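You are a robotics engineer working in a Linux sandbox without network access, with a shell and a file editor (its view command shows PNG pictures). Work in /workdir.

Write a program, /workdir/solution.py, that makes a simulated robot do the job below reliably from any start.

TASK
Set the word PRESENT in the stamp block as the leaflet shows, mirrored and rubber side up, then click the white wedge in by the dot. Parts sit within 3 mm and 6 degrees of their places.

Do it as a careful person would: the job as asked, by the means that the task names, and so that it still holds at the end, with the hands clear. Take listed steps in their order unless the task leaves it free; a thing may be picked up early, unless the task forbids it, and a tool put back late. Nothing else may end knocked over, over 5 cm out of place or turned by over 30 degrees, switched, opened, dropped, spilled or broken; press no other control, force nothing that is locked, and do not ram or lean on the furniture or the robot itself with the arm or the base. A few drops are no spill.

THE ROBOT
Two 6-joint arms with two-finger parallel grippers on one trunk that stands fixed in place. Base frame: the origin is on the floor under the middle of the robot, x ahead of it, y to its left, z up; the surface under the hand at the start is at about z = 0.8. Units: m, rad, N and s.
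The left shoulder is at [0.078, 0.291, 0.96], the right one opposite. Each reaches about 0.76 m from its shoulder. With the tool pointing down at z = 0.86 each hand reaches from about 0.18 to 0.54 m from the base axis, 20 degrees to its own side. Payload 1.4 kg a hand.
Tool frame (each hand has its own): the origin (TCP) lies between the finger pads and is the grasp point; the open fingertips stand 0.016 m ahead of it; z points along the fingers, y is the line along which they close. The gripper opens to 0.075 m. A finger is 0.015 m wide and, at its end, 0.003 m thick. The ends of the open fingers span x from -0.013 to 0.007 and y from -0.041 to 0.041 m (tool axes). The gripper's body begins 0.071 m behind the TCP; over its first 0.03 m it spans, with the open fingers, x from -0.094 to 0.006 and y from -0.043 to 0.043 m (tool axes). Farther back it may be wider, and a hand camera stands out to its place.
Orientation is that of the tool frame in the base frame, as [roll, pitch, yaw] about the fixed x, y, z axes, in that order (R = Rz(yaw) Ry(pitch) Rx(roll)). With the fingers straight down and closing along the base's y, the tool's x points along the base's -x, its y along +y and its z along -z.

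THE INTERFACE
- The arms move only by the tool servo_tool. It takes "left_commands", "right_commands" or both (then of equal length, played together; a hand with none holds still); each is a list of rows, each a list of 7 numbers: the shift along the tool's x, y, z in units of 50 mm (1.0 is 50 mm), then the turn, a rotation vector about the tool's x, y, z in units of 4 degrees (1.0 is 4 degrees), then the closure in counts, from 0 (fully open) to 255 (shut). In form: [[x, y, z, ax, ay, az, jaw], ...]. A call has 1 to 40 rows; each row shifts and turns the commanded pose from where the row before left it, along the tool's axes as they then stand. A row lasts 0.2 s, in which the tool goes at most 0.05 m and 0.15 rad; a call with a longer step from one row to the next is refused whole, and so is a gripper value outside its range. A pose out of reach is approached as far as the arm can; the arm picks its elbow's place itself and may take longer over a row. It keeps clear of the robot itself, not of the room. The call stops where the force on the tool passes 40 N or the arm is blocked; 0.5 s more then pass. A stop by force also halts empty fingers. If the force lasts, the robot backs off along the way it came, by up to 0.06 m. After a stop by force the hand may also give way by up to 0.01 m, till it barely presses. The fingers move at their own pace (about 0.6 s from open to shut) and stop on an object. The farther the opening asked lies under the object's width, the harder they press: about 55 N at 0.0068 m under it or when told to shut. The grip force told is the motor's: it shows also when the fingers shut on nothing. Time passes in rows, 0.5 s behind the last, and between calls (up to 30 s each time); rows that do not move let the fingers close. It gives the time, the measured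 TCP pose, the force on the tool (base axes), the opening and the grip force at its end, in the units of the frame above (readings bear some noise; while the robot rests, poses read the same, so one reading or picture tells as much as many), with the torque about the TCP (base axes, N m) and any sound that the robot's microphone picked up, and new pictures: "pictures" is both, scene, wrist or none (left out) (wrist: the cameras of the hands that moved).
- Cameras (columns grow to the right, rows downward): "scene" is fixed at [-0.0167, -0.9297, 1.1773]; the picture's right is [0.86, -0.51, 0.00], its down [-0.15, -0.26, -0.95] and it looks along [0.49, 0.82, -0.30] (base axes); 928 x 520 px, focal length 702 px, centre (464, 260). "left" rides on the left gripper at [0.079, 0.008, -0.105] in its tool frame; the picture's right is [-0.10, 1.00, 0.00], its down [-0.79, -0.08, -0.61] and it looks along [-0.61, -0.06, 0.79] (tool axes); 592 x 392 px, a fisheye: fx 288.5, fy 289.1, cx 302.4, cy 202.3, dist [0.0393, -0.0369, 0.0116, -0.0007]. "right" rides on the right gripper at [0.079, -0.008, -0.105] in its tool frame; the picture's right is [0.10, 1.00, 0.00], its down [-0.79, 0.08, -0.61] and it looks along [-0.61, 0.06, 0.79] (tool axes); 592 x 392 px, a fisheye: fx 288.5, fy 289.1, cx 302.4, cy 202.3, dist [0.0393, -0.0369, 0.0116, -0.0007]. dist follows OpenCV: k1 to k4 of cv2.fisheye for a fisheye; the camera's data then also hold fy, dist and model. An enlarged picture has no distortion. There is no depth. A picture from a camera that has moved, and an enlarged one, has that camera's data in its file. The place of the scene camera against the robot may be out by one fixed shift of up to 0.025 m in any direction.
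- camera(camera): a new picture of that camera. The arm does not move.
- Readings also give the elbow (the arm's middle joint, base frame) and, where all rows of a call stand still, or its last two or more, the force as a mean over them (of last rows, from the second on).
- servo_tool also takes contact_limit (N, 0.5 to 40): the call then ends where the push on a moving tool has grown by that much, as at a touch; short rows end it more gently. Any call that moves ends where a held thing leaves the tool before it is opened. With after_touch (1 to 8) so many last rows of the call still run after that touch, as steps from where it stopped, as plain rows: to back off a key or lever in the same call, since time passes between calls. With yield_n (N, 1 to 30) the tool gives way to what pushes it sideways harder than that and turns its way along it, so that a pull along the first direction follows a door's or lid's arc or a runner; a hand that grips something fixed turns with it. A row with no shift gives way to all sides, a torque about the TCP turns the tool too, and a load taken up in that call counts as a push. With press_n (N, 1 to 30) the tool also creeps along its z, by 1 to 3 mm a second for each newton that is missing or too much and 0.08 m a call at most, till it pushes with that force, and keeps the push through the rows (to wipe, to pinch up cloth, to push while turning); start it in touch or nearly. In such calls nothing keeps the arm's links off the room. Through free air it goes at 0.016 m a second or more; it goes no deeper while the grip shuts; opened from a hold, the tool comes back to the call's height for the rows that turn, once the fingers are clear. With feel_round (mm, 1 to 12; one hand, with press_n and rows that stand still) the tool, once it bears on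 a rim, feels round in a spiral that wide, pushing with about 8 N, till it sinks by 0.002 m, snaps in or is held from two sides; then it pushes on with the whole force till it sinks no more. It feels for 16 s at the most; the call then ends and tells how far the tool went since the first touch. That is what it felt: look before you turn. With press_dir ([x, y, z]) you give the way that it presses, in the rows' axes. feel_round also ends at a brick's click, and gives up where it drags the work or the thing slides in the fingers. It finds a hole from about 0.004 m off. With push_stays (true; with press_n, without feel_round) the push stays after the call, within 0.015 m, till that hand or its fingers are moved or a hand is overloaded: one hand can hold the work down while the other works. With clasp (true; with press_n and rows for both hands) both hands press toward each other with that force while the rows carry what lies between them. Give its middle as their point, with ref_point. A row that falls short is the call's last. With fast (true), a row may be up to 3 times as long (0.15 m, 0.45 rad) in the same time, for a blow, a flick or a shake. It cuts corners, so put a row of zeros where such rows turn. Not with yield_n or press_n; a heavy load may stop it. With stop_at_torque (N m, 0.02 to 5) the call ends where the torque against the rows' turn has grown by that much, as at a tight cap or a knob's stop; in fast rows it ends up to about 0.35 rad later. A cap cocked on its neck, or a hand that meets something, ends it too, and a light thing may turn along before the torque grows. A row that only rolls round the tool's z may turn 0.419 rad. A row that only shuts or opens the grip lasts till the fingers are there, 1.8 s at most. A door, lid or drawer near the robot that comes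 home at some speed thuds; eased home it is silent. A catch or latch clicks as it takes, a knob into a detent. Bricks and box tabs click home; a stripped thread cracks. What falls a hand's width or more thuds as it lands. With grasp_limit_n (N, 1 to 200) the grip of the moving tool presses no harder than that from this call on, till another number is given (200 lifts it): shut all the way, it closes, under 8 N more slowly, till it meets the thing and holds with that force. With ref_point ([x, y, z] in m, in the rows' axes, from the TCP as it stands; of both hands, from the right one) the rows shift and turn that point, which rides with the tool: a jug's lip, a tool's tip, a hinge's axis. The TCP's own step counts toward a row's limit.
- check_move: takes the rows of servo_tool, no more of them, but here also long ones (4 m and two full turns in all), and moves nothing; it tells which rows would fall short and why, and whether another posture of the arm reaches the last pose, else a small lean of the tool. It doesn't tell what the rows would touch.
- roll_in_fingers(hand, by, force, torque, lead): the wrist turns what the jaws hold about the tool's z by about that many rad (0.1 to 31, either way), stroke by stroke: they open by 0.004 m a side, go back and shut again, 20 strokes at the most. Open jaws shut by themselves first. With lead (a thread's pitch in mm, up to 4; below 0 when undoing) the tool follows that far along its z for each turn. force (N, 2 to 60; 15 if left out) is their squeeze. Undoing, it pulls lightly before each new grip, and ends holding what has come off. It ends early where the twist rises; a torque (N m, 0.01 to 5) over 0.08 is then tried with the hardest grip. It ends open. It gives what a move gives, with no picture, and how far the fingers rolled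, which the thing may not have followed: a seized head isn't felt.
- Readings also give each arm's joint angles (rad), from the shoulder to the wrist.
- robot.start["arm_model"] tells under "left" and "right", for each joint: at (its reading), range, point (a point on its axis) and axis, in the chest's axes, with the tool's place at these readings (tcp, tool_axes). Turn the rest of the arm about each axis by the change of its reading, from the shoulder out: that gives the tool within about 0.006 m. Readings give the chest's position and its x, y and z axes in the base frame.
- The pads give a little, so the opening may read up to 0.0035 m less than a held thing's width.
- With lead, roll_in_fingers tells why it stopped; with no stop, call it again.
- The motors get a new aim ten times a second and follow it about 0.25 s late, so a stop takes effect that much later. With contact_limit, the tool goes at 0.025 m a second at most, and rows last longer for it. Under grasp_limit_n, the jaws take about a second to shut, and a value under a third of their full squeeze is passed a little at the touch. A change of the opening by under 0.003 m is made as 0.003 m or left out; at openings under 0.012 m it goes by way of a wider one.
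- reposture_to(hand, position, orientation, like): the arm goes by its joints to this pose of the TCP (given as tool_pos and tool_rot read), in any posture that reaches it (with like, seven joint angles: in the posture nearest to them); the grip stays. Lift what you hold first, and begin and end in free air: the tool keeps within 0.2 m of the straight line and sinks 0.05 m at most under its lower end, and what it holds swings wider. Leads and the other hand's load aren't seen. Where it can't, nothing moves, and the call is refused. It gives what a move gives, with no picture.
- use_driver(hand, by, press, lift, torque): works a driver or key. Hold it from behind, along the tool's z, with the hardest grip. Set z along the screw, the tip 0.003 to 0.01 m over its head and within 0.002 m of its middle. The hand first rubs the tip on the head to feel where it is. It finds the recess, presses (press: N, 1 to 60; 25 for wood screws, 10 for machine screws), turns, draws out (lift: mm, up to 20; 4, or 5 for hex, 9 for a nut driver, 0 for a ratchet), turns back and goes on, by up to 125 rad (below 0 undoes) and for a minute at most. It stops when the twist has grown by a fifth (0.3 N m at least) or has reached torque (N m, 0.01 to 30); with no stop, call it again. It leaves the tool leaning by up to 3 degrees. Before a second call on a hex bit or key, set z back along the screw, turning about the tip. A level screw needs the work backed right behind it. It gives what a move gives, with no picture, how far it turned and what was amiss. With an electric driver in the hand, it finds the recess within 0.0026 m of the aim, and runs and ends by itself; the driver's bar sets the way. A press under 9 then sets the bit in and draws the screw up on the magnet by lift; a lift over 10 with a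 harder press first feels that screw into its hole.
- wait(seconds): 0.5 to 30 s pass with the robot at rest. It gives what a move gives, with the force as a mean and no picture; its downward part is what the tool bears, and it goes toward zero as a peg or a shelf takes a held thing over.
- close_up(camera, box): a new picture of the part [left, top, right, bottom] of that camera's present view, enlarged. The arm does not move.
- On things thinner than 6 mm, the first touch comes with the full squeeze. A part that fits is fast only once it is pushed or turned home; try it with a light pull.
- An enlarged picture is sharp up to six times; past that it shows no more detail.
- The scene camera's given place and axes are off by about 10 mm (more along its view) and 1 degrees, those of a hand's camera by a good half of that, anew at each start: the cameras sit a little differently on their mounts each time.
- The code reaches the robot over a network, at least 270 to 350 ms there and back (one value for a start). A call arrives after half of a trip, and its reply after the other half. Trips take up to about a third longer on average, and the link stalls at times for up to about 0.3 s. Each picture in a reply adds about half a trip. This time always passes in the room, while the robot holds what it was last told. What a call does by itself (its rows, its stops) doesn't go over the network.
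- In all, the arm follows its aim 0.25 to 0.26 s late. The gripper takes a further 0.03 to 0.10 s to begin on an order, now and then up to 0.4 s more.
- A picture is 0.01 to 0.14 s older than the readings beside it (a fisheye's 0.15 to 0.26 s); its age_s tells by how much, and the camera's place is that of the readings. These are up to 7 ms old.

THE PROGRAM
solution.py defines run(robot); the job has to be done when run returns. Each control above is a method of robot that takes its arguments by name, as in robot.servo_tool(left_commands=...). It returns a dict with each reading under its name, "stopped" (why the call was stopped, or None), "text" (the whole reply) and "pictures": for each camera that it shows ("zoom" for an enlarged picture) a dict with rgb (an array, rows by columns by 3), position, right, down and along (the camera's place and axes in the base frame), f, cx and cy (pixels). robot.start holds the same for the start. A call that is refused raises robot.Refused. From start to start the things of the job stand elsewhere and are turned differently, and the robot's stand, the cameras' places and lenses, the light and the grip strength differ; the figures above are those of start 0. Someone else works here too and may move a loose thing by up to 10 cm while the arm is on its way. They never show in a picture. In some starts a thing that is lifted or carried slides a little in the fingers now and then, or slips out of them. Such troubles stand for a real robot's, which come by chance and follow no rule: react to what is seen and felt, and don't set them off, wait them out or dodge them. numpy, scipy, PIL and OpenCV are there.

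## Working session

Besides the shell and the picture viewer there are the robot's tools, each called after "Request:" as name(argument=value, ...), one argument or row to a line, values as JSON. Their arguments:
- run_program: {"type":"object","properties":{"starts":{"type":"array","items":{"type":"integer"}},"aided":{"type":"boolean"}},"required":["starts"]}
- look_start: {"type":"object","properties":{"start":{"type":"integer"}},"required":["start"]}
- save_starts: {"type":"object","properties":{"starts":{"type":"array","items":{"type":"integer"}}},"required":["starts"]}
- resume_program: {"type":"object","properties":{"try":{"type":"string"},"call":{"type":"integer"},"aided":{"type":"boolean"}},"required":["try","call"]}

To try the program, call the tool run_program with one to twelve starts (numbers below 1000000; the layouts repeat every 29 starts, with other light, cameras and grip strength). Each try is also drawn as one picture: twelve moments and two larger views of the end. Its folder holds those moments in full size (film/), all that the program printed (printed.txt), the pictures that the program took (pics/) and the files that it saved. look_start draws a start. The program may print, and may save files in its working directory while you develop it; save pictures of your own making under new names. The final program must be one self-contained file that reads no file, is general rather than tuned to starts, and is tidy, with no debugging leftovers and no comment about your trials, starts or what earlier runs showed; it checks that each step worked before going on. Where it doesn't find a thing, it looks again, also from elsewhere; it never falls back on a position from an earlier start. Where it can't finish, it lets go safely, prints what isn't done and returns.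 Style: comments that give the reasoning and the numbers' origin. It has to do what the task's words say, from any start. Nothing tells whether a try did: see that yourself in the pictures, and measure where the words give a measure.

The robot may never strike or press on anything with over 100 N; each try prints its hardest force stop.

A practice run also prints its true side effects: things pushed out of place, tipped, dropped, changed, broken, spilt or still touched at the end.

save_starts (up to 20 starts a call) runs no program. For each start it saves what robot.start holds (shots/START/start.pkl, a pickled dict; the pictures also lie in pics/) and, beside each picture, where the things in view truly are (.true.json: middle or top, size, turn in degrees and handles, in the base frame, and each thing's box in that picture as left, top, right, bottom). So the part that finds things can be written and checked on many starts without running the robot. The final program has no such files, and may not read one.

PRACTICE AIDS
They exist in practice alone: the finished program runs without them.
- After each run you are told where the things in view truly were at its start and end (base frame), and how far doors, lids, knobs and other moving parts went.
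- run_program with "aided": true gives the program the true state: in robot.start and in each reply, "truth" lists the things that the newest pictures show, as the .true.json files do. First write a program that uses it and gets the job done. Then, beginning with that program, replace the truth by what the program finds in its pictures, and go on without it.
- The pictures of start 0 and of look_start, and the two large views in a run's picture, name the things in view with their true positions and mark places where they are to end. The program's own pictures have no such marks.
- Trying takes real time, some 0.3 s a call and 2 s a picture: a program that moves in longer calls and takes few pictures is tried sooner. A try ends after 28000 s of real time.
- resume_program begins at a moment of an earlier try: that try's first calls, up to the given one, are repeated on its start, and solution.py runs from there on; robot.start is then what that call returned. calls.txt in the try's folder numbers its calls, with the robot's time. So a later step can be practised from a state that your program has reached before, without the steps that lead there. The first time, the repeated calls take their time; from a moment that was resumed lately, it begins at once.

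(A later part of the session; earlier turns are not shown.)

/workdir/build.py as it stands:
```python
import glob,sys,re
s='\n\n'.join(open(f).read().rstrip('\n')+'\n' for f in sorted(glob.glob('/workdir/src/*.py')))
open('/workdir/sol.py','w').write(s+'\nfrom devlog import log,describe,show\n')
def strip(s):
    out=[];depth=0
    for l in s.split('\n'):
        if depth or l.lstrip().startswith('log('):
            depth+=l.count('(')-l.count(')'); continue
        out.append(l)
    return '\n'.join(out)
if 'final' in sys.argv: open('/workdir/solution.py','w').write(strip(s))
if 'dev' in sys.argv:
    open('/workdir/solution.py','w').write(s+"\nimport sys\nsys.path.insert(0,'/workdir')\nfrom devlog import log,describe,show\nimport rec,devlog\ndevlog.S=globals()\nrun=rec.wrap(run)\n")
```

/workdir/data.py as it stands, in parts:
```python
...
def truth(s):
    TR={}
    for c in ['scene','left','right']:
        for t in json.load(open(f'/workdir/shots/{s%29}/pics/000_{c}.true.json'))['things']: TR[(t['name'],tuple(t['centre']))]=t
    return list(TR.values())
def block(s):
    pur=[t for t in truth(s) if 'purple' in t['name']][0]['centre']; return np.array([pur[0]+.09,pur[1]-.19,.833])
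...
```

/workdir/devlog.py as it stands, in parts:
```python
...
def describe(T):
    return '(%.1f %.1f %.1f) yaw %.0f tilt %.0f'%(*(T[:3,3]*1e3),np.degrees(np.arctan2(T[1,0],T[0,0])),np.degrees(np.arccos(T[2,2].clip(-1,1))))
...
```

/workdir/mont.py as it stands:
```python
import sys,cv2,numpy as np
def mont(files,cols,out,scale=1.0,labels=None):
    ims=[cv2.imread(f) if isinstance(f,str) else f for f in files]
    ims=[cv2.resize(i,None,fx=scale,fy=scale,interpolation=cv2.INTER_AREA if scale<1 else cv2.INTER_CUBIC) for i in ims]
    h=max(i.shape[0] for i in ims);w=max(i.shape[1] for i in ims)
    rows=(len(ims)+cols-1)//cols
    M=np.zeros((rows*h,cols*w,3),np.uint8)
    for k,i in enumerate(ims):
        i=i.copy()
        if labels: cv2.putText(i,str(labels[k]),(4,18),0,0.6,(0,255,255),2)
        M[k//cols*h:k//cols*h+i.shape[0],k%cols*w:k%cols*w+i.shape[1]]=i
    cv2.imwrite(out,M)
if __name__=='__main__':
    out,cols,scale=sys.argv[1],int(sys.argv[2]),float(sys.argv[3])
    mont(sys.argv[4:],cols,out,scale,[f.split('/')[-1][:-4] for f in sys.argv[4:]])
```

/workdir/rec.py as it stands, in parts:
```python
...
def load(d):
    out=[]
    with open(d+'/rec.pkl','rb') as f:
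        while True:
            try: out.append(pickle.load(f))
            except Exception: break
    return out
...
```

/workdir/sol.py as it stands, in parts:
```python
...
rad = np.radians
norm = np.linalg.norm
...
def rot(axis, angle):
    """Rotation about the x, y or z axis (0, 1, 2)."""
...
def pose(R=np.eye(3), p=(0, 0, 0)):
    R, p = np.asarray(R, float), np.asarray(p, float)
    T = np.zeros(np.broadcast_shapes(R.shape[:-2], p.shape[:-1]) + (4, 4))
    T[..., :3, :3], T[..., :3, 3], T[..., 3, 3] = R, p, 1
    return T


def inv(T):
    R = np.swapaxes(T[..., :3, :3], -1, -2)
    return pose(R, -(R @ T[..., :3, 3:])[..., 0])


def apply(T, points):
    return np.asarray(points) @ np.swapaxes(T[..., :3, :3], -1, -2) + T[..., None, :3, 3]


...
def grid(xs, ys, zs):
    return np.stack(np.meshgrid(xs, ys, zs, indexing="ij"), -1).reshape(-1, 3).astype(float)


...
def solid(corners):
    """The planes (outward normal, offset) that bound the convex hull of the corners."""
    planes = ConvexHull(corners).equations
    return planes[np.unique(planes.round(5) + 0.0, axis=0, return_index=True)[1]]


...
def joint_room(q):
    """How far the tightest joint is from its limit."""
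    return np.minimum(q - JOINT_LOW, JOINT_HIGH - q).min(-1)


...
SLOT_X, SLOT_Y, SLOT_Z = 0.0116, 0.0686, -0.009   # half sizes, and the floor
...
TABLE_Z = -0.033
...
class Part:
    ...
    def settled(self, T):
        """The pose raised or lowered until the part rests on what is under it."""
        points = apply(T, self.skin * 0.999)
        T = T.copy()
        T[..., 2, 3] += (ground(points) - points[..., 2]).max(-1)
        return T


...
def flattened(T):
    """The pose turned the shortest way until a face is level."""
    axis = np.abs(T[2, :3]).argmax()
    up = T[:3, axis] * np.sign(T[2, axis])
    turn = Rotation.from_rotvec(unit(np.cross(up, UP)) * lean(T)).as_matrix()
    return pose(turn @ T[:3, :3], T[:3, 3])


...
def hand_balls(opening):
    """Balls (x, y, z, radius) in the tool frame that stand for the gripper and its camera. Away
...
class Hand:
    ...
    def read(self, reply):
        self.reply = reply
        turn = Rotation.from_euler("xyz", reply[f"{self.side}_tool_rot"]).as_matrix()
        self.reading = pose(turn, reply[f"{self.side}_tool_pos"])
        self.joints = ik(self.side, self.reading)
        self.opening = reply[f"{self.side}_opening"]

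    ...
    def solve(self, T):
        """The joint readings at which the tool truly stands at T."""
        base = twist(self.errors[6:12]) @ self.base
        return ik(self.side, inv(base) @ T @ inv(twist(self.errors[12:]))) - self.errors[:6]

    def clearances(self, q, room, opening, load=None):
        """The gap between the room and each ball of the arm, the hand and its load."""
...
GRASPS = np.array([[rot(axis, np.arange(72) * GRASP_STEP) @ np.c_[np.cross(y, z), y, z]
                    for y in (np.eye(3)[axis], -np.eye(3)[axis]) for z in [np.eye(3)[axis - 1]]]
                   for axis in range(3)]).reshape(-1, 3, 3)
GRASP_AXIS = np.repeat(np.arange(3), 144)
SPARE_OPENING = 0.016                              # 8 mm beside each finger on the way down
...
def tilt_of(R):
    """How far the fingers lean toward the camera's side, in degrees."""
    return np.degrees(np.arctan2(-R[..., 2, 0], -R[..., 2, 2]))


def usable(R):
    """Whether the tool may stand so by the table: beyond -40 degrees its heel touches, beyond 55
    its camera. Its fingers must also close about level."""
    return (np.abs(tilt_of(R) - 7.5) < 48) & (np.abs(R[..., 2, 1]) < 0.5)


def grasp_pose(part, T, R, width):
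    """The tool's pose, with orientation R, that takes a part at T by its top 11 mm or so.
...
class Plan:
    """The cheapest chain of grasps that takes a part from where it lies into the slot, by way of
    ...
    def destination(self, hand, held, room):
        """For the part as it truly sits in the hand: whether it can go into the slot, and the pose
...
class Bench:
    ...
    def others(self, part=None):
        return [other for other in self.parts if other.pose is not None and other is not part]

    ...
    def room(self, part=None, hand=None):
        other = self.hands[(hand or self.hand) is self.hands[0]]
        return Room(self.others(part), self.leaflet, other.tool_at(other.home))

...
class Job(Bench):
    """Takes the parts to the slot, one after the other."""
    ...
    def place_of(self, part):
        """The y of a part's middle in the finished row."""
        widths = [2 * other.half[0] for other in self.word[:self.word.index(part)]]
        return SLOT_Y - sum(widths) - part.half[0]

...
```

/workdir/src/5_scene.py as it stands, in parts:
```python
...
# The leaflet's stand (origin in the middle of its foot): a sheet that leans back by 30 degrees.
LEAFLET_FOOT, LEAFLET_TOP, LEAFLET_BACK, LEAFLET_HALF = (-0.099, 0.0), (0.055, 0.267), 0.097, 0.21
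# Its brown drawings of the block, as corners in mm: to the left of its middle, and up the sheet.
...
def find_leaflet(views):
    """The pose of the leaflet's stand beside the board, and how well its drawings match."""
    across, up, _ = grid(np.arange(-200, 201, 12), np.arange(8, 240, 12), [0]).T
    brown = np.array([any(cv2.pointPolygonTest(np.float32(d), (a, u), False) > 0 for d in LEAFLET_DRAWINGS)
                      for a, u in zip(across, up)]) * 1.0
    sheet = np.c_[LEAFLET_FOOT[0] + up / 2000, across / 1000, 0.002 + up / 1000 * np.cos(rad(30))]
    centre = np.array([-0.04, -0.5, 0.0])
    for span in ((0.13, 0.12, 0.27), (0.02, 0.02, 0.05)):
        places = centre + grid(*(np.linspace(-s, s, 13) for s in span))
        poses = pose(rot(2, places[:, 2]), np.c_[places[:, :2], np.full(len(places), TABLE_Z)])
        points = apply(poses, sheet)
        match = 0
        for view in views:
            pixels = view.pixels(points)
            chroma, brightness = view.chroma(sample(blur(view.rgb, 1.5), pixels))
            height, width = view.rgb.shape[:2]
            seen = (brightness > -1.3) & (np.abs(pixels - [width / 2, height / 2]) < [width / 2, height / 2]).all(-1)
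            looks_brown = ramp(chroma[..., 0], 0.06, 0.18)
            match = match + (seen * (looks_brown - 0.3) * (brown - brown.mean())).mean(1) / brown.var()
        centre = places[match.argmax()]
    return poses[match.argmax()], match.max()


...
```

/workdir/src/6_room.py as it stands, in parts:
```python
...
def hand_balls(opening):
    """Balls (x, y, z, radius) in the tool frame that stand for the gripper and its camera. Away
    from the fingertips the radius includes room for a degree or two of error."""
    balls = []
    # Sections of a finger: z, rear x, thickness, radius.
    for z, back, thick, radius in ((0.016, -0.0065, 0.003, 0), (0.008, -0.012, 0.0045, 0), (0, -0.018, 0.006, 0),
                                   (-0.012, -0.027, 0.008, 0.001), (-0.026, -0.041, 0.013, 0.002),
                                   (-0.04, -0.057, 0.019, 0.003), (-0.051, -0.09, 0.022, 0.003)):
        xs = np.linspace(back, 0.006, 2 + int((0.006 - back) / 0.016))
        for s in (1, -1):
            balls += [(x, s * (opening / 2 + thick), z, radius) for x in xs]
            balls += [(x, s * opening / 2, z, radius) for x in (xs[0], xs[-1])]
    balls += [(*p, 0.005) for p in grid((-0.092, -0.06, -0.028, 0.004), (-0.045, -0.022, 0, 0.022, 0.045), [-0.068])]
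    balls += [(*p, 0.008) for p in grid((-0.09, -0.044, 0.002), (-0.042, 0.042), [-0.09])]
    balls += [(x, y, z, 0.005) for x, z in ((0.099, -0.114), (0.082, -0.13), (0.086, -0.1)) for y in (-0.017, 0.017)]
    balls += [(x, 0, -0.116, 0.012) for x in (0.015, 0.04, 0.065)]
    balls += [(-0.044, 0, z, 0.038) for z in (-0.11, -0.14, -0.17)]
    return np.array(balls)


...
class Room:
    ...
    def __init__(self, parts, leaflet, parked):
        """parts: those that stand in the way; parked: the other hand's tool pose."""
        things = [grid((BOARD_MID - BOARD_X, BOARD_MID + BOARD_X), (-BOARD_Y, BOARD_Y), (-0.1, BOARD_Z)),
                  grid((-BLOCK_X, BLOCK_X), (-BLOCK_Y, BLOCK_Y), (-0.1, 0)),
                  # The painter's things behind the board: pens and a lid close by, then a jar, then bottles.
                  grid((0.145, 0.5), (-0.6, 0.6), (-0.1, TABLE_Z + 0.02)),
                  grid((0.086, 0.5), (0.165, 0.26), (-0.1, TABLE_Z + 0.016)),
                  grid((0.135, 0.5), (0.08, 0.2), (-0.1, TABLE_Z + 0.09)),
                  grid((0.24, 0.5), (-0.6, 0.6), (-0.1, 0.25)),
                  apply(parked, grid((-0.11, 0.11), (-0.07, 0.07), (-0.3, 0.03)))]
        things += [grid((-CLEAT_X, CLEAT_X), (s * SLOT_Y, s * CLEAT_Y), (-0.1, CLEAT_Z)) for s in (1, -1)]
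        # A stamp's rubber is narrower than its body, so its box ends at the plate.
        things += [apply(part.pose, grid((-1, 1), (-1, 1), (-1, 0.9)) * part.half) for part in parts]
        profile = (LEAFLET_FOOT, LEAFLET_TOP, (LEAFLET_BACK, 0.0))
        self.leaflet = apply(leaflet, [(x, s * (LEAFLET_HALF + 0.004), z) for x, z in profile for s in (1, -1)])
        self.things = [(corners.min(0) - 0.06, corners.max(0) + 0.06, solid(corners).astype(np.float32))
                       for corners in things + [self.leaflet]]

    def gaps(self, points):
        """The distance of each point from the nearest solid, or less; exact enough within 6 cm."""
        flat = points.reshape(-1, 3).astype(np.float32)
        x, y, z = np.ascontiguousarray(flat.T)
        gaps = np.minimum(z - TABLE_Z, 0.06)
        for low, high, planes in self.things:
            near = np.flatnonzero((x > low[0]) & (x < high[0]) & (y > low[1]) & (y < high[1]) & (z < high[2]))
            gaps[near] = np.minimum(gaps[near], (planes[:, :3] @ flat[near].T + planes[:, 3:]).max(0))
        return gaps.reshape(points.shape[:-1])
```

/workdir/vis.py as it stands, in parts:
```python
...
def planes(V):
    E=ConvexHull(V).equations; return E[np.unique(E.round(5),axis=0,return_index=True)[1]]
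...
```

```bash
cd /workdir; cat > u5.py <<'E'
import pickle,time,sys,data,glob
from sol import *
import sol
from devlog import *
class R: pass
def poses_of(part,t,B):
    c=np.array(t['centre'])-B; out=[]
    tilt=rad(t['tilt']); h=t['foot_top_z'][1]-t['foot_top_z'][0]
    for ax,sg in product((0,1),(1,-1)):
        T=pose(rot(2,rad(t['yaw']))@rot(ax,sg*tilt),c); z=apply(T,part.skin)[:,2]
        out.append((abs(np.ptp(z)-h)+abs(part.settled(T)[2,3]-c[2]),T))
    return part.settled(min(out,key=lambda p:p[0])[1])
def setup(s):
    st=pickle.load(open(f'shots/{s}/start.pkl','rb')); r=R(); r.start=st; J=Job(r); B=data.block(s); TR=data.truth(s)
    for h in J.hands: h.base=pose(p=-B); h.joints=h.home
    L=[t for t in TR if 'leaflet' in t['name']]
    J.leaflet=pose(rot(2,rad(L[0]['yaw']+90)),np.r_[(np.array(L[0]['centre'])-B)[:2],TABLE_Z]) if L else pose(p=(-.03,-.48,TABLE_Z))
    TR.sort(key=lambda t:t['centre'][1])
    for p in J.parts:
        tt=[t for t in TR if t['name'].startswith(p.colour+' letter' if p.colour else 'locking')]
        if tt: p.pose=poses_of(p,tt[0],B); TR.remove(tt[0])
    return J,B
if __name__=='__main__':
  for s in (list(map(int,sys.argv[1:])) or range(29)):
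    J,B=setup(s); out=[]; t0=time.time()
    for p in J.word:
        if p.pose is None: out.append(p.name+'?'); continue
        y=J.place_of(p); seq=''
        for k in range(5):
            P=Plan(J.hands,p,y-(.005 if p.colour else .0006),[J.room(p,h) for h in J.hands],[])
            if k==0: c0=P.cost
            if not np.isfinite(P.cost): seq+='!'; break
            h=J.hands[P.hand_index]; T=grasp_pose(p,p.pose,p.pose[:3,:3]@GRASPS[P.grasp],2*p.half[GRASP_AXIS[P.grasp]])[0]
            held=inv(T)@p.pose; c,direct,D=P.destination(h,held,J.room(p,h))
            seq+='%s%+d>%+d'%(h.side[0],tilt_of(T[:3,:3]),tilt_of((D@inv(held))[:3,:3]))
            if direct: break
            p.pose=p.settled(flattened(D))
        p.pose=pose(rot(2,-np.pi/2),(0,y,SLOT_Z+p.half[2]))
        out.append('%s %.1f %s'%(p.name[0],c0,seq))
    print(s,B[:2],' | '.join(out),'%.0fs'%(time.time()-t0),flush=True)
E
timeout 550 python3 u5.py
```

```text
0 [0.505 0.04 ] T 1.2 r+45>+45 | N 3.4 r-24>-40l-14>-14 | E 0.3 l+14>+14 | S 4.8 r-15>-15l+54>-35l+20>+20 | E 2.5 l+15>+15l+20>+20 | R 0.5 l+25>+25 | P 0.7 l+30>+30 | w 2.4 r+50>-40r+25>+25 3s
1 [ 0.505 -0.06 ] T 0.4 r+24>+24 | N 2.4 r+15>+15r+20>+20 | E 0.4 r+20>+20 | S 0.3 r+14>+14 | E 1.2 l+40>+40 | R 0.6 r+5>+5 | P 0.7 r+20>+20 | w 5.2 r+49>-35r+50>-40r+9>+10 2s
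2 [ 0.505 -0.06 ] T 2.4 r-5>-5r+24>+24 | N inf ! | E 0.4 r+20>+20 | S 2.3 r+20>+20r+15>+14 | E 1.2 l+40>+40 | R 0.2 r+14>+14 | P 1.4 l+45>+45 | w 7.1 r+49>-35r+50>-40r+10>+10 2s
3 [0.505 0.09 ] T 0.1 l+14>+14 | N 1.1 l+40>+40 | E 3.8 l-24>+55l+10>+10 | S 5.1 r+45>+45l+55>-35l+15>+15 | E 0.9 l+0>+0 | R 0.2 l+14>+14 | P 0.4 l+20>+20 | w 5.9 l+35>+35r-35>-35r-35>-35r-35>-35r-35>-35 5s
4 [ 0.455 -0.06 ] T 0.2 r+9>+9 | N 0.1 r+14>+14 | E 0.4 l+20>+20 | S 0.3 r+14>+14 | E 0.6 l+25>+25 | R 0.2 r+14>+14 | P 0.3 r+14>+14 | w 2.2 r+50>-40r+10>+10 2s
5 [ 0.455 -0.11 ] T 0.6 r-20>-20 | N 2.3 r-29>-29r+14>+14 | E 0.4 r-20>-20 | S 2.5 r-35>-35r+14>+14 | E 2.3 l+14>+14r+14>+14 | R 0.2 r-4>-4 | P 0.2 r+5>+5 | w 5.3 r+25>+25r+50>-40r+10>+10 2s
6 [ 0.555 -0.06 ] T 2.5 r+15>+15r-29>-29 | N 2.7 r+40>+39r-29>-30 | E 0.5 r-24>-24 | S 0.5 r-24>-24 | E 2.4 l+15>+15r-20>-20 | R 0.8 r+34>+34 | P 2.4 l+15>+15r-20>-20 | w 4.6 r+20>+20r+50>-40r-30>-30 2s
7 [ 0.555 -0.11 ] T 2.1 r+0>+0r-24>-24 | N 3.2 r-25>-20r+55>-35r-20>-20 | E 0.5 r-20>-20 | S 3.3 r+49>-40r+34>+34 | E 2.7 l+30>+30r-20>-20 | R 0.6 r+29>+29 | P 2.4 r+25>+25r-20>-20 | w 4.6 r+30>-5r+49>-40r-14>-14 4s
8 [ 0.455 -0.01 ] T 0.2 r+20>+20 | N 2.2 r-15>-15l+10>+10 | E 2.2 l+15>+15l+10>+10 | S 5.3 r+30>+25l-35>+55l+15>+15 | E 0.2 l+14>+14 | R 2.2 l+15>+15r+14>+14 | P 0.3 r+14>+14 | w 6.0 l+50>-34r+50>-40r+20>+20 4s
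9 [0.505 0.04 ] T 2.1 r+14>+14l+14>+14 | N 1.0 r+40>+40 | E 0.3 l+14>+14 | S 2.4 r+15>+15l+20>+20 | E 0.5 l+20>+20 | R 0.5 l+25>+25 | P 0.7 l+30>+30 | w 5.0 r+20>+20r+50>-40r+25>+25 2s
10 [ 0.505 -0.01 ] T 0.8 r+34>+34 | N 2.4 r+15>+15l+20>+20 | E 0.6 l+25>+25 | S 5.0 r-25>-25r-34>+55r+24>+24 | E 0.8 l+30>+30 | R 0.5 r+20>+20 | P 0.8 r+34>+34 | w 2.0 r+50>-40r+14>+14 3s
11 [ 0.505 -0.01 ] T 2.2 r-5>-5l+20>+20 | N 2.4 r-24>-24l+20>+20 | E 2.6 r+14>+14l+25>+25 | S 1.5 r-20>-20 | E 1.1 r+40>+40 | R 0.3 r+20>+20 | P 0.8 r+34>+34 | w 4.8 r+25>+25r+49>-39r+14>+14 2s
12 [0.455 0.09 ] T 1.0 r+40>+40 | N 2.1 r+9>+9l+10>+10 | E 0.2 l+10>+10 | S 0.5 l+20>+20 | E 0.2 l+10>+10 | R 3.5 l-4>-4l-35>+55l+10>+10 | P 1.3 l-20>-20 | w 5.1 l+25>+25r-35>-35r-35>-35r-35>-35r-35>-35 5s
13 [ 0.455 -0.06 ] T 0.1 r+14>+14 | N 2.3 r-25>-25l+14>+14 | E 1.0 r-20>-20 | S 0.3 r+14>+14 | E 2.3 l+14>+14r+14>+14 | R 0.2 r+14>+14 | P 0.3 r+9>+9 | w 5.1 r+14>+14r-34>-34r-34>-34r-34>-34r-34>-34 3s
14 [0.455 0.09 ] T 0.1 l+14>+14 | N inf ! | E 0.2 l+10>+10 | S 0.3 l+10>+10 | E 0.6 l+0>+0 | R 0.2 l+10>+10 | P 0.2 l+10>+10 | w 4.1 l+50>-40l+15>+15 2s
15 [0.455 0.09 ] T 0.1 l+14>+14 | N 3.4 r+40>-40l+9>+9 | E 0.4 l+14>+14 | S 1.6 r+29>+29 | E 0.2 l+10>+10 | R 0.4 l+14>+14 | P 0.2 l+10>+10 | w 1.3 r+14>+14 2s
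16 [ 0.505 -0.11 ] T 0.1 r+14>+14 | N 0.1 r+14>+14 | E 0.3 r+14>+14 | S 2.5 r+19>+19r+14>+14 | E 1.7 l+50>+50 | R 0.2 r+5>+5 | P 0.4 r+20>+20 | w 2.0 r+50>-40r+10>+10 2s
17 [ 0.505 -0.06 ] T 0.7 r+24>+24 | N 2.9 r+45>+45 | E 0.4 r+20>+20 | S 0.6 r-34>-34 | E 1.1 r+40>+40 | R 0.2 r+14>+14 | P 0.5 r+24>+24 | w 5.6 r+15>+50r-34>-34r+49>-39r+9>+9 2s
18 [0.505 0.04 ] T 2.1 r+15>+15l+14>+14 | N inf ! | E 0.3 l+14>+14 | S 2.5 r-24>-24l+20>+20 | E 2.5 l+9>+9l+20>+20 | R 2.5 l+15>+15l+25>+25 | P 0.8 l+30>+30 | w 5.2 r+30>+30r-35>-35r-35>-35r-35>-35r-35>-35 3s
19 [ 0.455 -0.01 ] T 2.1 r+15>+15l+14>+14 | N 4.8 r+50>+50r-35>+55l+9>+9 | E 0.2 l+14>+14 | S 2.3 r+20>+20l+15>+15 | E 2.2 l+15>+15l+14>+14 | R 0.2 r+14>+14 | P 0.6 l+25>+25 | w 2.0 r+50>-40r+10>+10 3s
20 [ 0.455 -0.01 ] T 1.0 l+40>+40 | N 4.5 r-15>-15r-34>+55l+14>+14 | E 0.2 l+10>+10 | S 5.4 r+40>+40l-35>+55l+15>+15 | E 1.3 r+45>+45 | R 2.2 l+15>+15r+14>+14 | P 0.5 r+24>+24 | w 4.6 r+20>+20r+50>-40r+10>+10 5s
21 [ 0.455 -0.01 ] T 0.2 r+20>+20 | N 0.1 r+14>+14 | E 1.8 l-35>+55l+15>+15 | S 2.3 r+14>+14l+14>+14 | E 0.2 l+14>+14 | R 0.2 r+14>+14 | P 0.5 l+25>+25 | w 6.2 r+49>-35r+49>-40r+19>+20 3s
22 [0.505 0.09 ] T 0.2 l+20>+20 | N inf ! | E 0.2 l+10>+10 | S 2.3 r+15>+15l+14>+14 | E 4.0 l-29>+55l+15>+14 | R 0.8 l-10>-10 | P 0.4 l+20>+20 | w 6.2 r+30>+30r-35>-35r-35>-35r-35>-35r-35>-35 4s
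23 [ 0.555 -0.06 ] T 2.5 r+15>+15r-29>-29 | N 1.2 r+45>+45 | E 0.5 r-24>-24 | S 2.5 r+10>+10r-24>-24 | E 2.5 l+24>+24r-20>-20 | R 2.3 l+9>+10r-20>-20 | P 0.8 r+34>+34 | w 2.0 r+50>-40r-30>-30 2s
24 [ 0.505 -0.01 ] T 1.0 l+40>+40 | N 0.6 r+29>+29 | E 0.6 r+29>+29 | S 3.1 r+49>-35r+24>+24 | E 2.5 l-15>-15r+24>+24 | R 0.3 r+20>+20 | P 1.2 l+40>+40 | w 4.7 r-20>-20r+50>-40r+15>+15 3s
25 [ 0.505 -0.06 ] T 0.4 r+24>+24 | N inf ! | E 0.4 r+20>+20 | S 0.7 r-14>-14 | E 2.3 l+24>+24r+14>+14 | R 0.2 r+14>+14 | P 0.5 r+24>+24 | w 2.0 r+50>-40r+10>+10 2s
26 [0.505 0.04 ] T 2.1 r+15>+15l+14>+14 | N 1.0 r+40>+40 | E 0.5 l+14>+14 | S 0.9 r+34>+34 | E 0.5 l+20>+20 | R 0.6 r+29>+29 | P 0.7 l+30>+30 | w 6.7 l+49>-35r-34>-34r-34>-34r-34>-34r-34>-34 3s
27 [ 0.505 -0.11 ] T 0.1 r+14>+14 | N 2.4 r-29>-29r+14>+14 | E 0.4 r-9>-9 | S 0.3 r+14>+14 | E 2.3 r+25>+25r+14>+14 | R 0.2 r+14>+14 | P 0.2 r+5>+5 | w 5.8 r+20>+20r+49>-40r+9>+9 2s
28 [0.505 0.09 ] T 0.8 l+35>+35 | N 2.2 r+25>+25l+10>+10 | E 0.2 l+10>+10 | S 0.6 l+25>+25 | E 1.2 l+4>+4 | R 0.5 l-14>-14 | P 2.4 l+15>+15l+20>+20 | w 5.1 r+20>+20r-35>-35r-35>-35r-35>-34r-34>-34 3s
```

```bash
cd /workdir; cat > u6.py <<'E'
from u5 import *
for s in (2,14,18,22,25):
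    J,B=setup(s); p=J.word[1]; J.word[0].pose=None
    print(s,B,describe(p.pose),p.pose[2,:3],'leaflet',J.leaflet[:2,3],'%.0f'%np.degrees(np.arctan2(J.leaflet[1,0],J.leaflet[0,0])), [(o.name,((o.pose-p.pose)[:3,3]*1e3).round()) for o in J.others(p) if norm((o.pose-p.pose)[:3,3])<.07])
    h=J.hands[1]; room=J.room(p,h)
    print('  gap to leaflet',(solid(room.leaflet)@np.r_[p.pose[:3,3],1]).max())
    for axis in range(3):
        R=p.pose[:3,:3]@GRASPS; ok=np.flatnonzero(usable(R)&(GRASP_AXIS==axis))
        if not len(ok): continue
        w=2*p.half[axis]; T,depth=grasp_pose(p,np.tile(p.pose,(len(ok),1,1)),R[ok],w); q=h.solve(T); g=h.clearances(q,room,w+SPARE_OPENING)
        for k in range(len(ok)):
            if joint_room(q[k])>0 and g[k].min()>-.02: print('   ax',axis,'tilt %.0f yaw %.0f room %.2f gap %.1f ball %d depth %.1f'%(tilt_of(R[ok[k]]),np.degrees(np.arctan2(-R[ok[k]][1,0],-R[ok[k]][0,0])),joint_room(q[k]),g[k].min()*1e3,g[k].argmin(),depth[k]*1e3))
print(len(hand_balls(.03)))
E
python3 u6.py
```

```text
2 [ 0.505 -0.06   0.833] (-45.0 -258.0 -22.0) yaw -10 tilt 90 [0. 1. 0.] leaflet [-0.03 -0.48] 0 []
  gap to leaflet 0.008000000000000007
   ax 0 tilt -40 yaw 80 room 0.29 gap -5.6 ball 5 depth 11.0
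   ax 0 tilt -35 yaw 80 room 0.36 gap -8.8 ball 116 depth 11.0
   ax 0 tilt -30 yaw 80 room 0.41 gap -10.3 ball 116 depth 11.0
   ax 0 tilt -25 yaw 80 room 0.46 gap -9.7 ball 116 depth 11.0
   ax 0 tilt -20 yaw 80 room 0.51 gap -9.7 ball 116 depth 11.0
   ax 0 tilt -15 yaw 80 room 0.55 gap -10.3 ball 116 depth 11.0
   ax 0 tilt -10 yaw 80 room 0.58 gap -11.5 ball 116 depth 11.0
   ax 0 tilt -5 yaw 80 room 0.61 gap -13.3 ball 116 depth 11.0
   ax 0 tilt -0 yaw 80 room 0.63 gap -15.6 ball 116 depth 11.0
   ax 0 tilt 5 yaw 80 room 0.65 gap -19.8 ball 110 depth 11.0
14 [0.455 0.09  0.833] (64.0 -204.0 -12.0) yaw 78 tilt 0 [0. 0. 1.] leaflet [ 0.003 -0.468] 1 []
  gap to leaflet 0.048895194728613006
   ax 0 tilt 55 yaw -12 room 0.93 gap -10.1 ball 112 depth 12.0
   ax 0 tilt 50 yaw -12 room 0.99 gap -3.5 ball 112 depth 12.0
   ax 0 tilt 45 yaw -12 room 1.05 gap -1.9 ball 86 depth 12.0
   ax 0 tilt 40 yaw -12 room 1.11 gap -4.2 ball 86 depth 12.0
   ax 0 tilt 35 yaw -12 room 1.14 gap -3.3 ball 106 depth 12.0
   ax 0 tilt 30 yaw -12 room 1.01 gap -2.5 ball 91 depth 12.0
   ax 0 tilt 25 yaw -12 room 0.87 gap -4.4 ball 91 depth 12.0
   ax 0 tilt 20 yaw -12 room 0.74 gap -1.2 ball 108 depth 12.0
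   ax 0 tilt 15 yaw -12 room 0.59 gap -3.3 ball 108 depth 12.0
   ax 0 tilt 10 yaw -12 room 0.43 gap -4.9 ball 127 depth 12.0
   ax 0 tilt 5 yaw -12 room 0.23 gap -18.5 ball 127 depth 12.0
18 [0.505 0.04  0.833] (67.0 -212.0 -12.0) yaw -84 tilt 0 [0. 0. 1.] leaflet [-0.012 -0.463] -3 []
  gap to leaflet 0.04079055376659061
   ax 0 tilt 15 yaw 6 room 0.36 gap -13.3 ball 110 depth 12.0
   ax 0 tilt 20 yaw 6 room 0.62 gap -14.6 ball 110 depth 12.0
   ax 0 tilt 25 yaw 6 room 0.82 gap -15.9 ball 110 depth 12.0
   ax 0 tilt 30 yaw 6 room 0.99 gap -17.1 ball 110 depth 12.0
   ax 0 tilt 35 yaw 6 room 1.13 gap -18.2 ball 110 depth 12.0
   ax 0 tilt 40 yaw 6 room 1.27 gap -19.2 ball 110 depth 12.0
22 [0.505 0.09  0.833] (74.0 -244.0 -21.0) yaw -83 tilt 0 [0. 0. 1.] leaflet [-0.008 -0.49 ] 4 []
  gap to leaflet 0.025680725516898532
25 [ 0.505 -0.06   0.833] (40.0 -251.0 -22.5) yaw 100 tilt 90 [-1.  0.  0.] leaflet [-0.013 -0.48 ] 2 []
  gap to leaflet 0.013010826062140423
   ax 1 tilt -30 yaw 100 room 0.50 gap -19.6 ball 113 depth 11.0
   ax 1 tilt -35 yaw 100 room 0.50 gap -5.9 ball 113 depth 11.0
   ax 1 tilt -40 yaw 100 room 0.49 gap -4.4 ball 66 depth 11.0
   ax 1 tilt 45 yaw -80 room 0.48 gap -14.6 ball 76 depth 11.0
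   ax 1 tilt 50 yaw -80 room 0.45 gap -5.4 ball 76 depth 11.0
   ax 1 tilt 55 yaw -80 room 0.40 gap -9.0 ball 113 depth 11.0
124
```

```bash
cd /workdir; ls shots/22/pics; python3 mont.py m1.png 2 0.8 shots/3/pics/000_scene.png shots/5/pics/000_scene.png shots/22/pics/000_scene.png shots/25/pics/000_scene.png shots/14/pics/000_scene.png shots/18/pics/000_scene.png
```

```text
000_left.json
000_left.png
000_left.true.json
000_right.json
000_right.png
000_right.true.json
000_scene.json
000_scene.png
000_scene.true.json
```

View /workdir/m1.png

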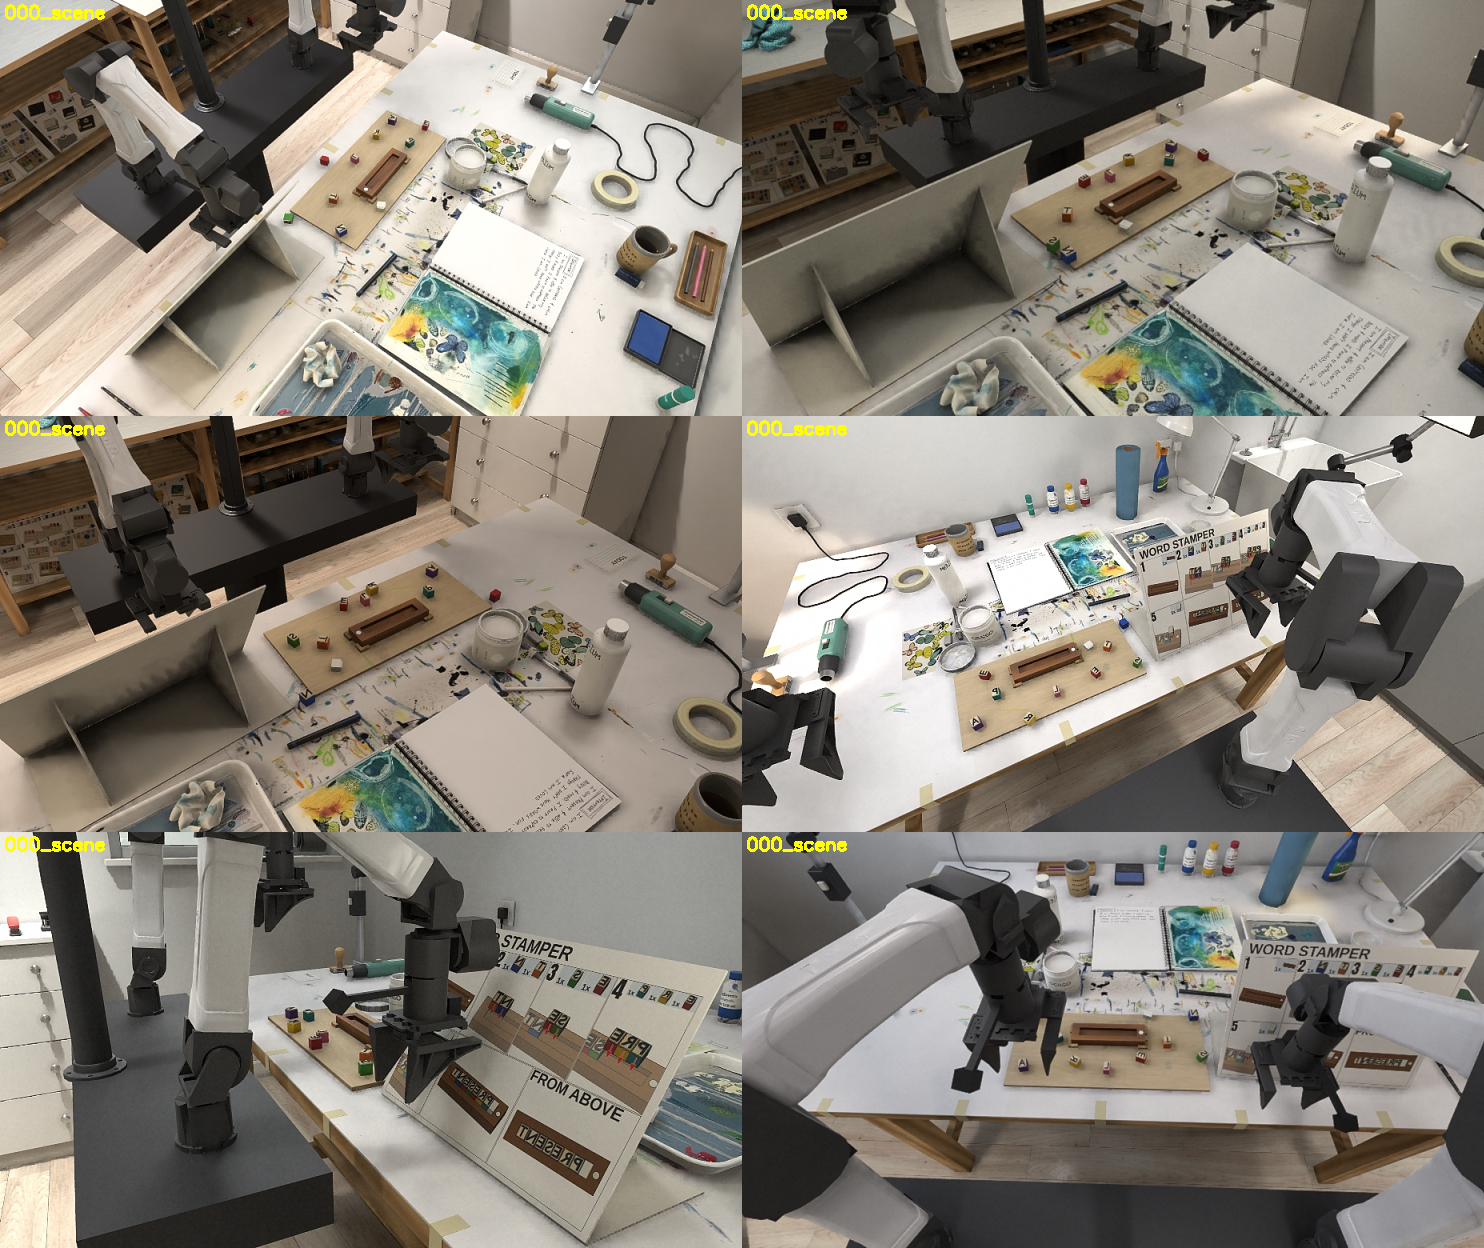

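```bash
cd /workdir; python3 - <<'E'
s=open('src/6_room.py').read()
a=s.index("        profile = (LEAFLET_FOOT"); b=s.index("    def gaps")
s=s[:a]+'''        # The stand: its sheet, taken as 16 mm thick so that it cannot slip between the hand's balls,
        # its foot plate, and the space between its two props.
        sheet = pose(rot(1, rad(30)), (LEAFLET_FOOT, 0, 0))
        ends = (-LEAFLET_HALF - 0.003, LEAFLET_HALF + 0.003)
        things += [apply(leaflet @ sheet, grid((-0.002, 0.014), ends, (0, LEAFLET_LENGTH))),
                   apply(leaflet, grid((LEAFLET_FOOT, -LEAFLET_FOOT), ends, (-0.1, 0.003))),
                   apply(leaflet, [(x, y, z) for x, z in ((-0.099, 0), (0.03, 0.22), (0.099, 0)) for y in (-0.135, 0.135)])]
        self.things = [(corners.min(0) - 0.07, corners.max(0) + 0.07, solid(corners).astype(np.float32))
                       for corners in things]

'''+s[b:]
s=s.replace('''            gaps[near] = np.minimum(gaps[near], (planes[:, :3] @ flat[near].T + planes[:, 3:]).max(0))''',
'''            beyond = planes[:, :3] @ flat[near].T + planes[:, 3:]
            gaps[near] = np.minimum(gaps[near], norm(beyond.clip(0), axis=0) + beyond.max(0).clip(None, 0))''')
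s=s.replace("np.minimum(z - TABLE_Z, 0.06)","np.minimum(z - TABLE_Z, 0.07)").replace("The distance of each point from the nearest solid, or less; exact enough within 6 cm.","The distance of each point from the nearest solid, up to 7 cm.")
s=s.replace("grid((-0.092, -0.06, -0.028, 0.004), (-0.045","grid(np.linspace(-0.092, 0.004, 5), (-0.045")
open('src/6_room.py','w').write(s)
s=open('src/5_scene.py').read()
s=s.replace("LEAFLET_FOOT, LEAFLET_TOP, LEAFLET_BACK, LEAFLET_HALF = (-0.099, 0.0), (0.055, 0.267), 0.097, 0.21","LEAFLET_FOOT, LEAFLET_LENGTH, LEAFLET_HALF = -0.099, 0.309, 0.21").replace("LEAFLET_FOOT[0]","LEAFLET_FOOT")
open('src/5_scene.py','w').write(s)
s=open('u5.py').read()
s=s.replace("pose(p=(-.03,-.48,TABLE_Z))","pose(rot(2,rad(2 if s==2 else -1)),(-.003,-.487 if s==2 else -.48,TABLE_Z))")
open('u5.py','w').write(s)
E
python3 build.py; cat > u6.py <<'E'
from u5 import *
nb=len(hand_balls(.03))
for s in (2,14,18,22,25):
  J,B=setup(s); p=J.word[1]; J.word[0].pose=None
  print(s,B,describe(p.pose),p.pose[2,:3],'leaflet',J.leaflet[:2,3],'%.0f'%np.degrees(np.arctan2(J.leaflet[1,0],J.leaflet[0,0])), [(o.name,((o.pose-p.pose)[:3,3]*1e3).round()) for o in J.others(p) if norm((o.pose-p.pose)[:3,3])<.07])
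  for h in J.hands:
    room=J.room(p,h)
    for axis in range(3):
        R=p.pose[:3,:3]@GRASPS; ok=np.flatnonzero(usable(R)&(GRASP_AXIS==axis))
        if not len(ok): continue
        w=2*p.half[axis]; T,depth=grasp_pose(p,np.tile(p.pose,(len(ok),1,1)),R[ok],w); q=h.solve(T); g=h.clearances(q,room,w+SPARE_OPENING)
        for k in range(len(ok)):
            b=g[k].argmin()
            if joint_room(q[k])>-.05 and g[k].min()>-.008: print('   ',h.side,'ax',axis,'tilt %.0f yaw %.0f room %.2f gap %.1f ball %s depth %.1f'%(tilt_of(R[ok[k]]),np.degrees(np.arctan2(-R[ok[k]][1,0],-R[ok[k]][0,0])),joint_room(q[k]),g[k].min()*1e3,hand_balls(w+SPARE_OPENING)[b] if b<nb else b-nb,depth[k]*1e3))
E
python3 u6.py
```

```text
2 [ 0.505 -0.06   0.833] (-45.0 -258.0 -22.0) yaw -10 tilt 90 [0. 1. 0.] leaflet [-0.003 -0.487] 2 []
    right ax 0 tilt -40 yaw 80 room 0.29 gap -3.4 ball [-0.09   0.041 -0.051  0.003] depth 11.0
    right ax 0 tilt -35 yaw 80 room 0.36 gap 4.8 ball [ 0.086 -0.017 -0.1    0.005] depth 11.0
    right ax 0 tilt -30 yaw 80 room 0.41 gap 5.0 ball [ 0.086 -0.017 -0.1    0.005] depth 11.0
    right ax 0 tilt -25 yaw 80 room 0.46 gap 5.9 ball [ 0.086 -0.017 -0.1    0.005] depth 11.0
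    right ax 0 tilt -20 yaw 80 room 0.51 gap 6.2 ball [ 0.086 -0.017 -0.1    0.005] depth 11.0
    right ax 0 tilt -15 yaw 80 room 0.55 gap 6.0 ball [ 0.086 -0.017 -0.1    0.005] depth 11.0
    right ax 0 tilt -10 yaw 80 room 0.58 gap 5.1 ball [ 0.086 -0.017 -0.1    0.005] depth 11.0
    right ax 0 tilt -5 yaw 80 room 0.61 gap 3.7 ball [ 0.086 -0.017 -0.1    0.005] depth 11.0
    right ax 0 tilt -0 yaw 80 room 0.63 gap 1.6 ball [ 0.086 -0.017 -0.1    0.005] depth 11.0
    right ax 0 tilt 5 yaw 80 room 0.65 gap -0.8 ball 6 depth 11.0
14 [0.455 0.09  0.833] (64.0 -204.0 -12.0) yaw 78 tilt 0 [0. 0. 1.] leaflet [ 0.003 -0.468] 1 []
    left ax 0 tilt 50 yaw -12 room 0.77 gap -3.5 ball [ 0.099 -0.017 -0.114  0.005] depth 12.0
    left ax 0 tilt 45 yaw -12 room 0.61 gap -1.0 ball 6 depth 12.0
    right ax 0 tilt 50 yaw -12 room 0.99 gap -3.5 ball [ 0.099 -0.017 -0.114  0.005] depth 12.0
    right ax 0 tilt 45 yaw -12 room 1.05 gap 9.9 ball [ 0.086 -0.017 -0.1    0.005] depth 12.0
    right ax 0 tilt 40 yaw -12 room 1.11 gap 12.0 ball [0.006 0.022 0.016 0.   ] depth 12.0
    right ax 0 tilt 35 yaw -12 room 1.14 gap 12.0 ball [0.006 0.022 0.016 0.   ] depth 12.0
    right ax 0 tilt 30 yaw -12 room 1.01 gap 12.0 ball [0.006 0.022 0.016 0.   ] depth 12.0
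    right ax 0 tilt 25 yaw -12 room 0.87 gap 12.0 ball [0.006 0.022 0.016 0.   ] depth 12.0
    right ax 0 tilt 20 yaw -12 room 0.74 gap 10.4 ball 4 depth 12.0
    right ax 0 tilt 15 yaw -12 room 0.59 gap 2.9 ball 4 depth 12.0
    right ax 0 tilt 10 yaw -12 room 0.43 gap 2.3 ball 4 depth 12.0
    right ax 1 tilt 15 yaw 78 room 0.49 gap -7.3 ball [ 0.099 -0.017 -0.114  0.005] depth 12.0
    right ax 1 tilt 10 yaw 78 room 0.38 gap 1.2 ball [ 0.099 -0.017 -0.114  0.005] depth 12.0
    right ax 1 tilt 5 yaw 78 room 0.26 gap 10.6 ball [ 0.082  0.017 -0.13   0.005] depth 12.0
    right ax 1 tilt 0 yaw 78 room 0.05 gap 9.3 ball [ 0.082  0.017 -0.13   0.005] depth 12.0
18 [0.505 0.04  0.833] (67.0 -212.0 -12.0) yaw -84 tilt 0 [0. 0. 1.] leaflet [-0.012 -0.463] -3 []
    right ax 0 tilt 15 yaw 6 room 0.36 gap -5.7 ball 4 depth 12.0
    right ax 0 tilt 20 yaw 6 room 0.62 gap 0.5 ball [-0.044  0.    -0.17   0.038] depth 12.0
    right ax 0 tilt 25 yaw 6 room 0.82 gap -2.2 ball [-0.044  0.    -0.17   0.038] depth 12.0
    right ax 0 tilt 30 yaw 6 room 0.99 gap -4.3 ball [-0.044  0.    -0.17   0.038] depth 12.0
    right ax 0 tilt 35 yaw 6 room 1.13 gap -4.3 ball [-0.044  0.    -0.14   0.038] depth 12.0
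    right ax 0 tilt 40 yaw 6 room 1.27 gap -6.3 ball [-0.044  0.    -0.14   0.038] depth 12.0
    right ax 0 tilt 45 yaw 6 room 1.27 gap -7.9 ball [-0.044  0.    -0.14   0.038] depth 12.0
    right ax 0 tilt 55 yaw 6 room 1.07 gap -7.8 ball [-0.044  0.    -0.11   0.038] depth 12.0
22 [0.505 0.09  0.833] (74.0 -244.0 -21.0) yaw -83 tilt 0 [0. 0. 1.] leaflet [-0.008 -0.49 ] 4 []
25 [ 0.505 -0.06   0.833] (40.0 -251.0 -22.5) yaw 100 tilt 90 [-1.  0.  0.] leaflet [-0.013 -0.48 ] 2 []
    right ax 1 tilt 0 yaw 100 room 0.38 gap -2.5 ball [ 0.086  0.017 -0.1    0.005] depth 11.0
    right ax 1 tilt -5 yaw 100 room 0.41 gap -0.9 ball [ 0.099  0.017 -0.114  0.005] depth 11.0
    right ax 1 tilt -10 yaw 100 room 0.44 gap 8.4 ball [ 0.099  0.017 -0.114  0.005] depth 11.0
    right ax 1 tilt -15 yaw 100 room 0.47 gap 10.0 ball [-0.006  0.022  0.016  0.   ] depth 11.0
    right ax 1 tilt -20 yaw 100 room 0.49 gap 9.6 ball [-0.012 -0.024  0.008  0.   ] depth 11.0
    right ax 1 tilt -25 yaw 100 room 0.50 gap 9.3 ball [-0.012 -0.024  0.008  0.   ] depth 11.0
    right ax 1 tilt -30 yaw 100 room 0.50 gap 9.0 ball [-0.012 -0.024  0.008  0.   ] depth 11.0
    right ax 1 tilt -35 yaw 100 room 0.50 gap 2.0 ball [-0.092  0.022 -0.068  0.005] depth 11.0
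    right ax 1 tilt -40 yaw 100 room 0.49 gap -4.4 ball [-0.09   0.041 -0.051  0.003] depth 11.0
    right ax 1 tilt 25 yaw -80 room 0.47 gap 5.2 ball 4 depth 11.0
    right ax 1 tilt 30 yaw -80 room 0.48 gap 8.8 ball [-0.09  -0.042 -0.09   0.008] depth 11.0
    right ax 1 tilt 35 yaw -80 room 0.49 gap 6.3 ball [-0.09  -0.042 -0.09   0.008] depth 11.0
    right ax 1 tilt 40 yaw -80 room 0.49 gap 5.4 ball [-0.09  -0.042 -0.09   0.008] depth 11.0
    right ax 1 tilt 45 yaw -80 room 0.48 gap 1.5 ball [ 0.099  0.017 -0.114  0.005] depth 11.0
    right ax 1 tilt 50 yaw -80 room 0.45 gap -4.7 ball [ 0.086 -0.017 -0.1    0.005] depth 11.0
```

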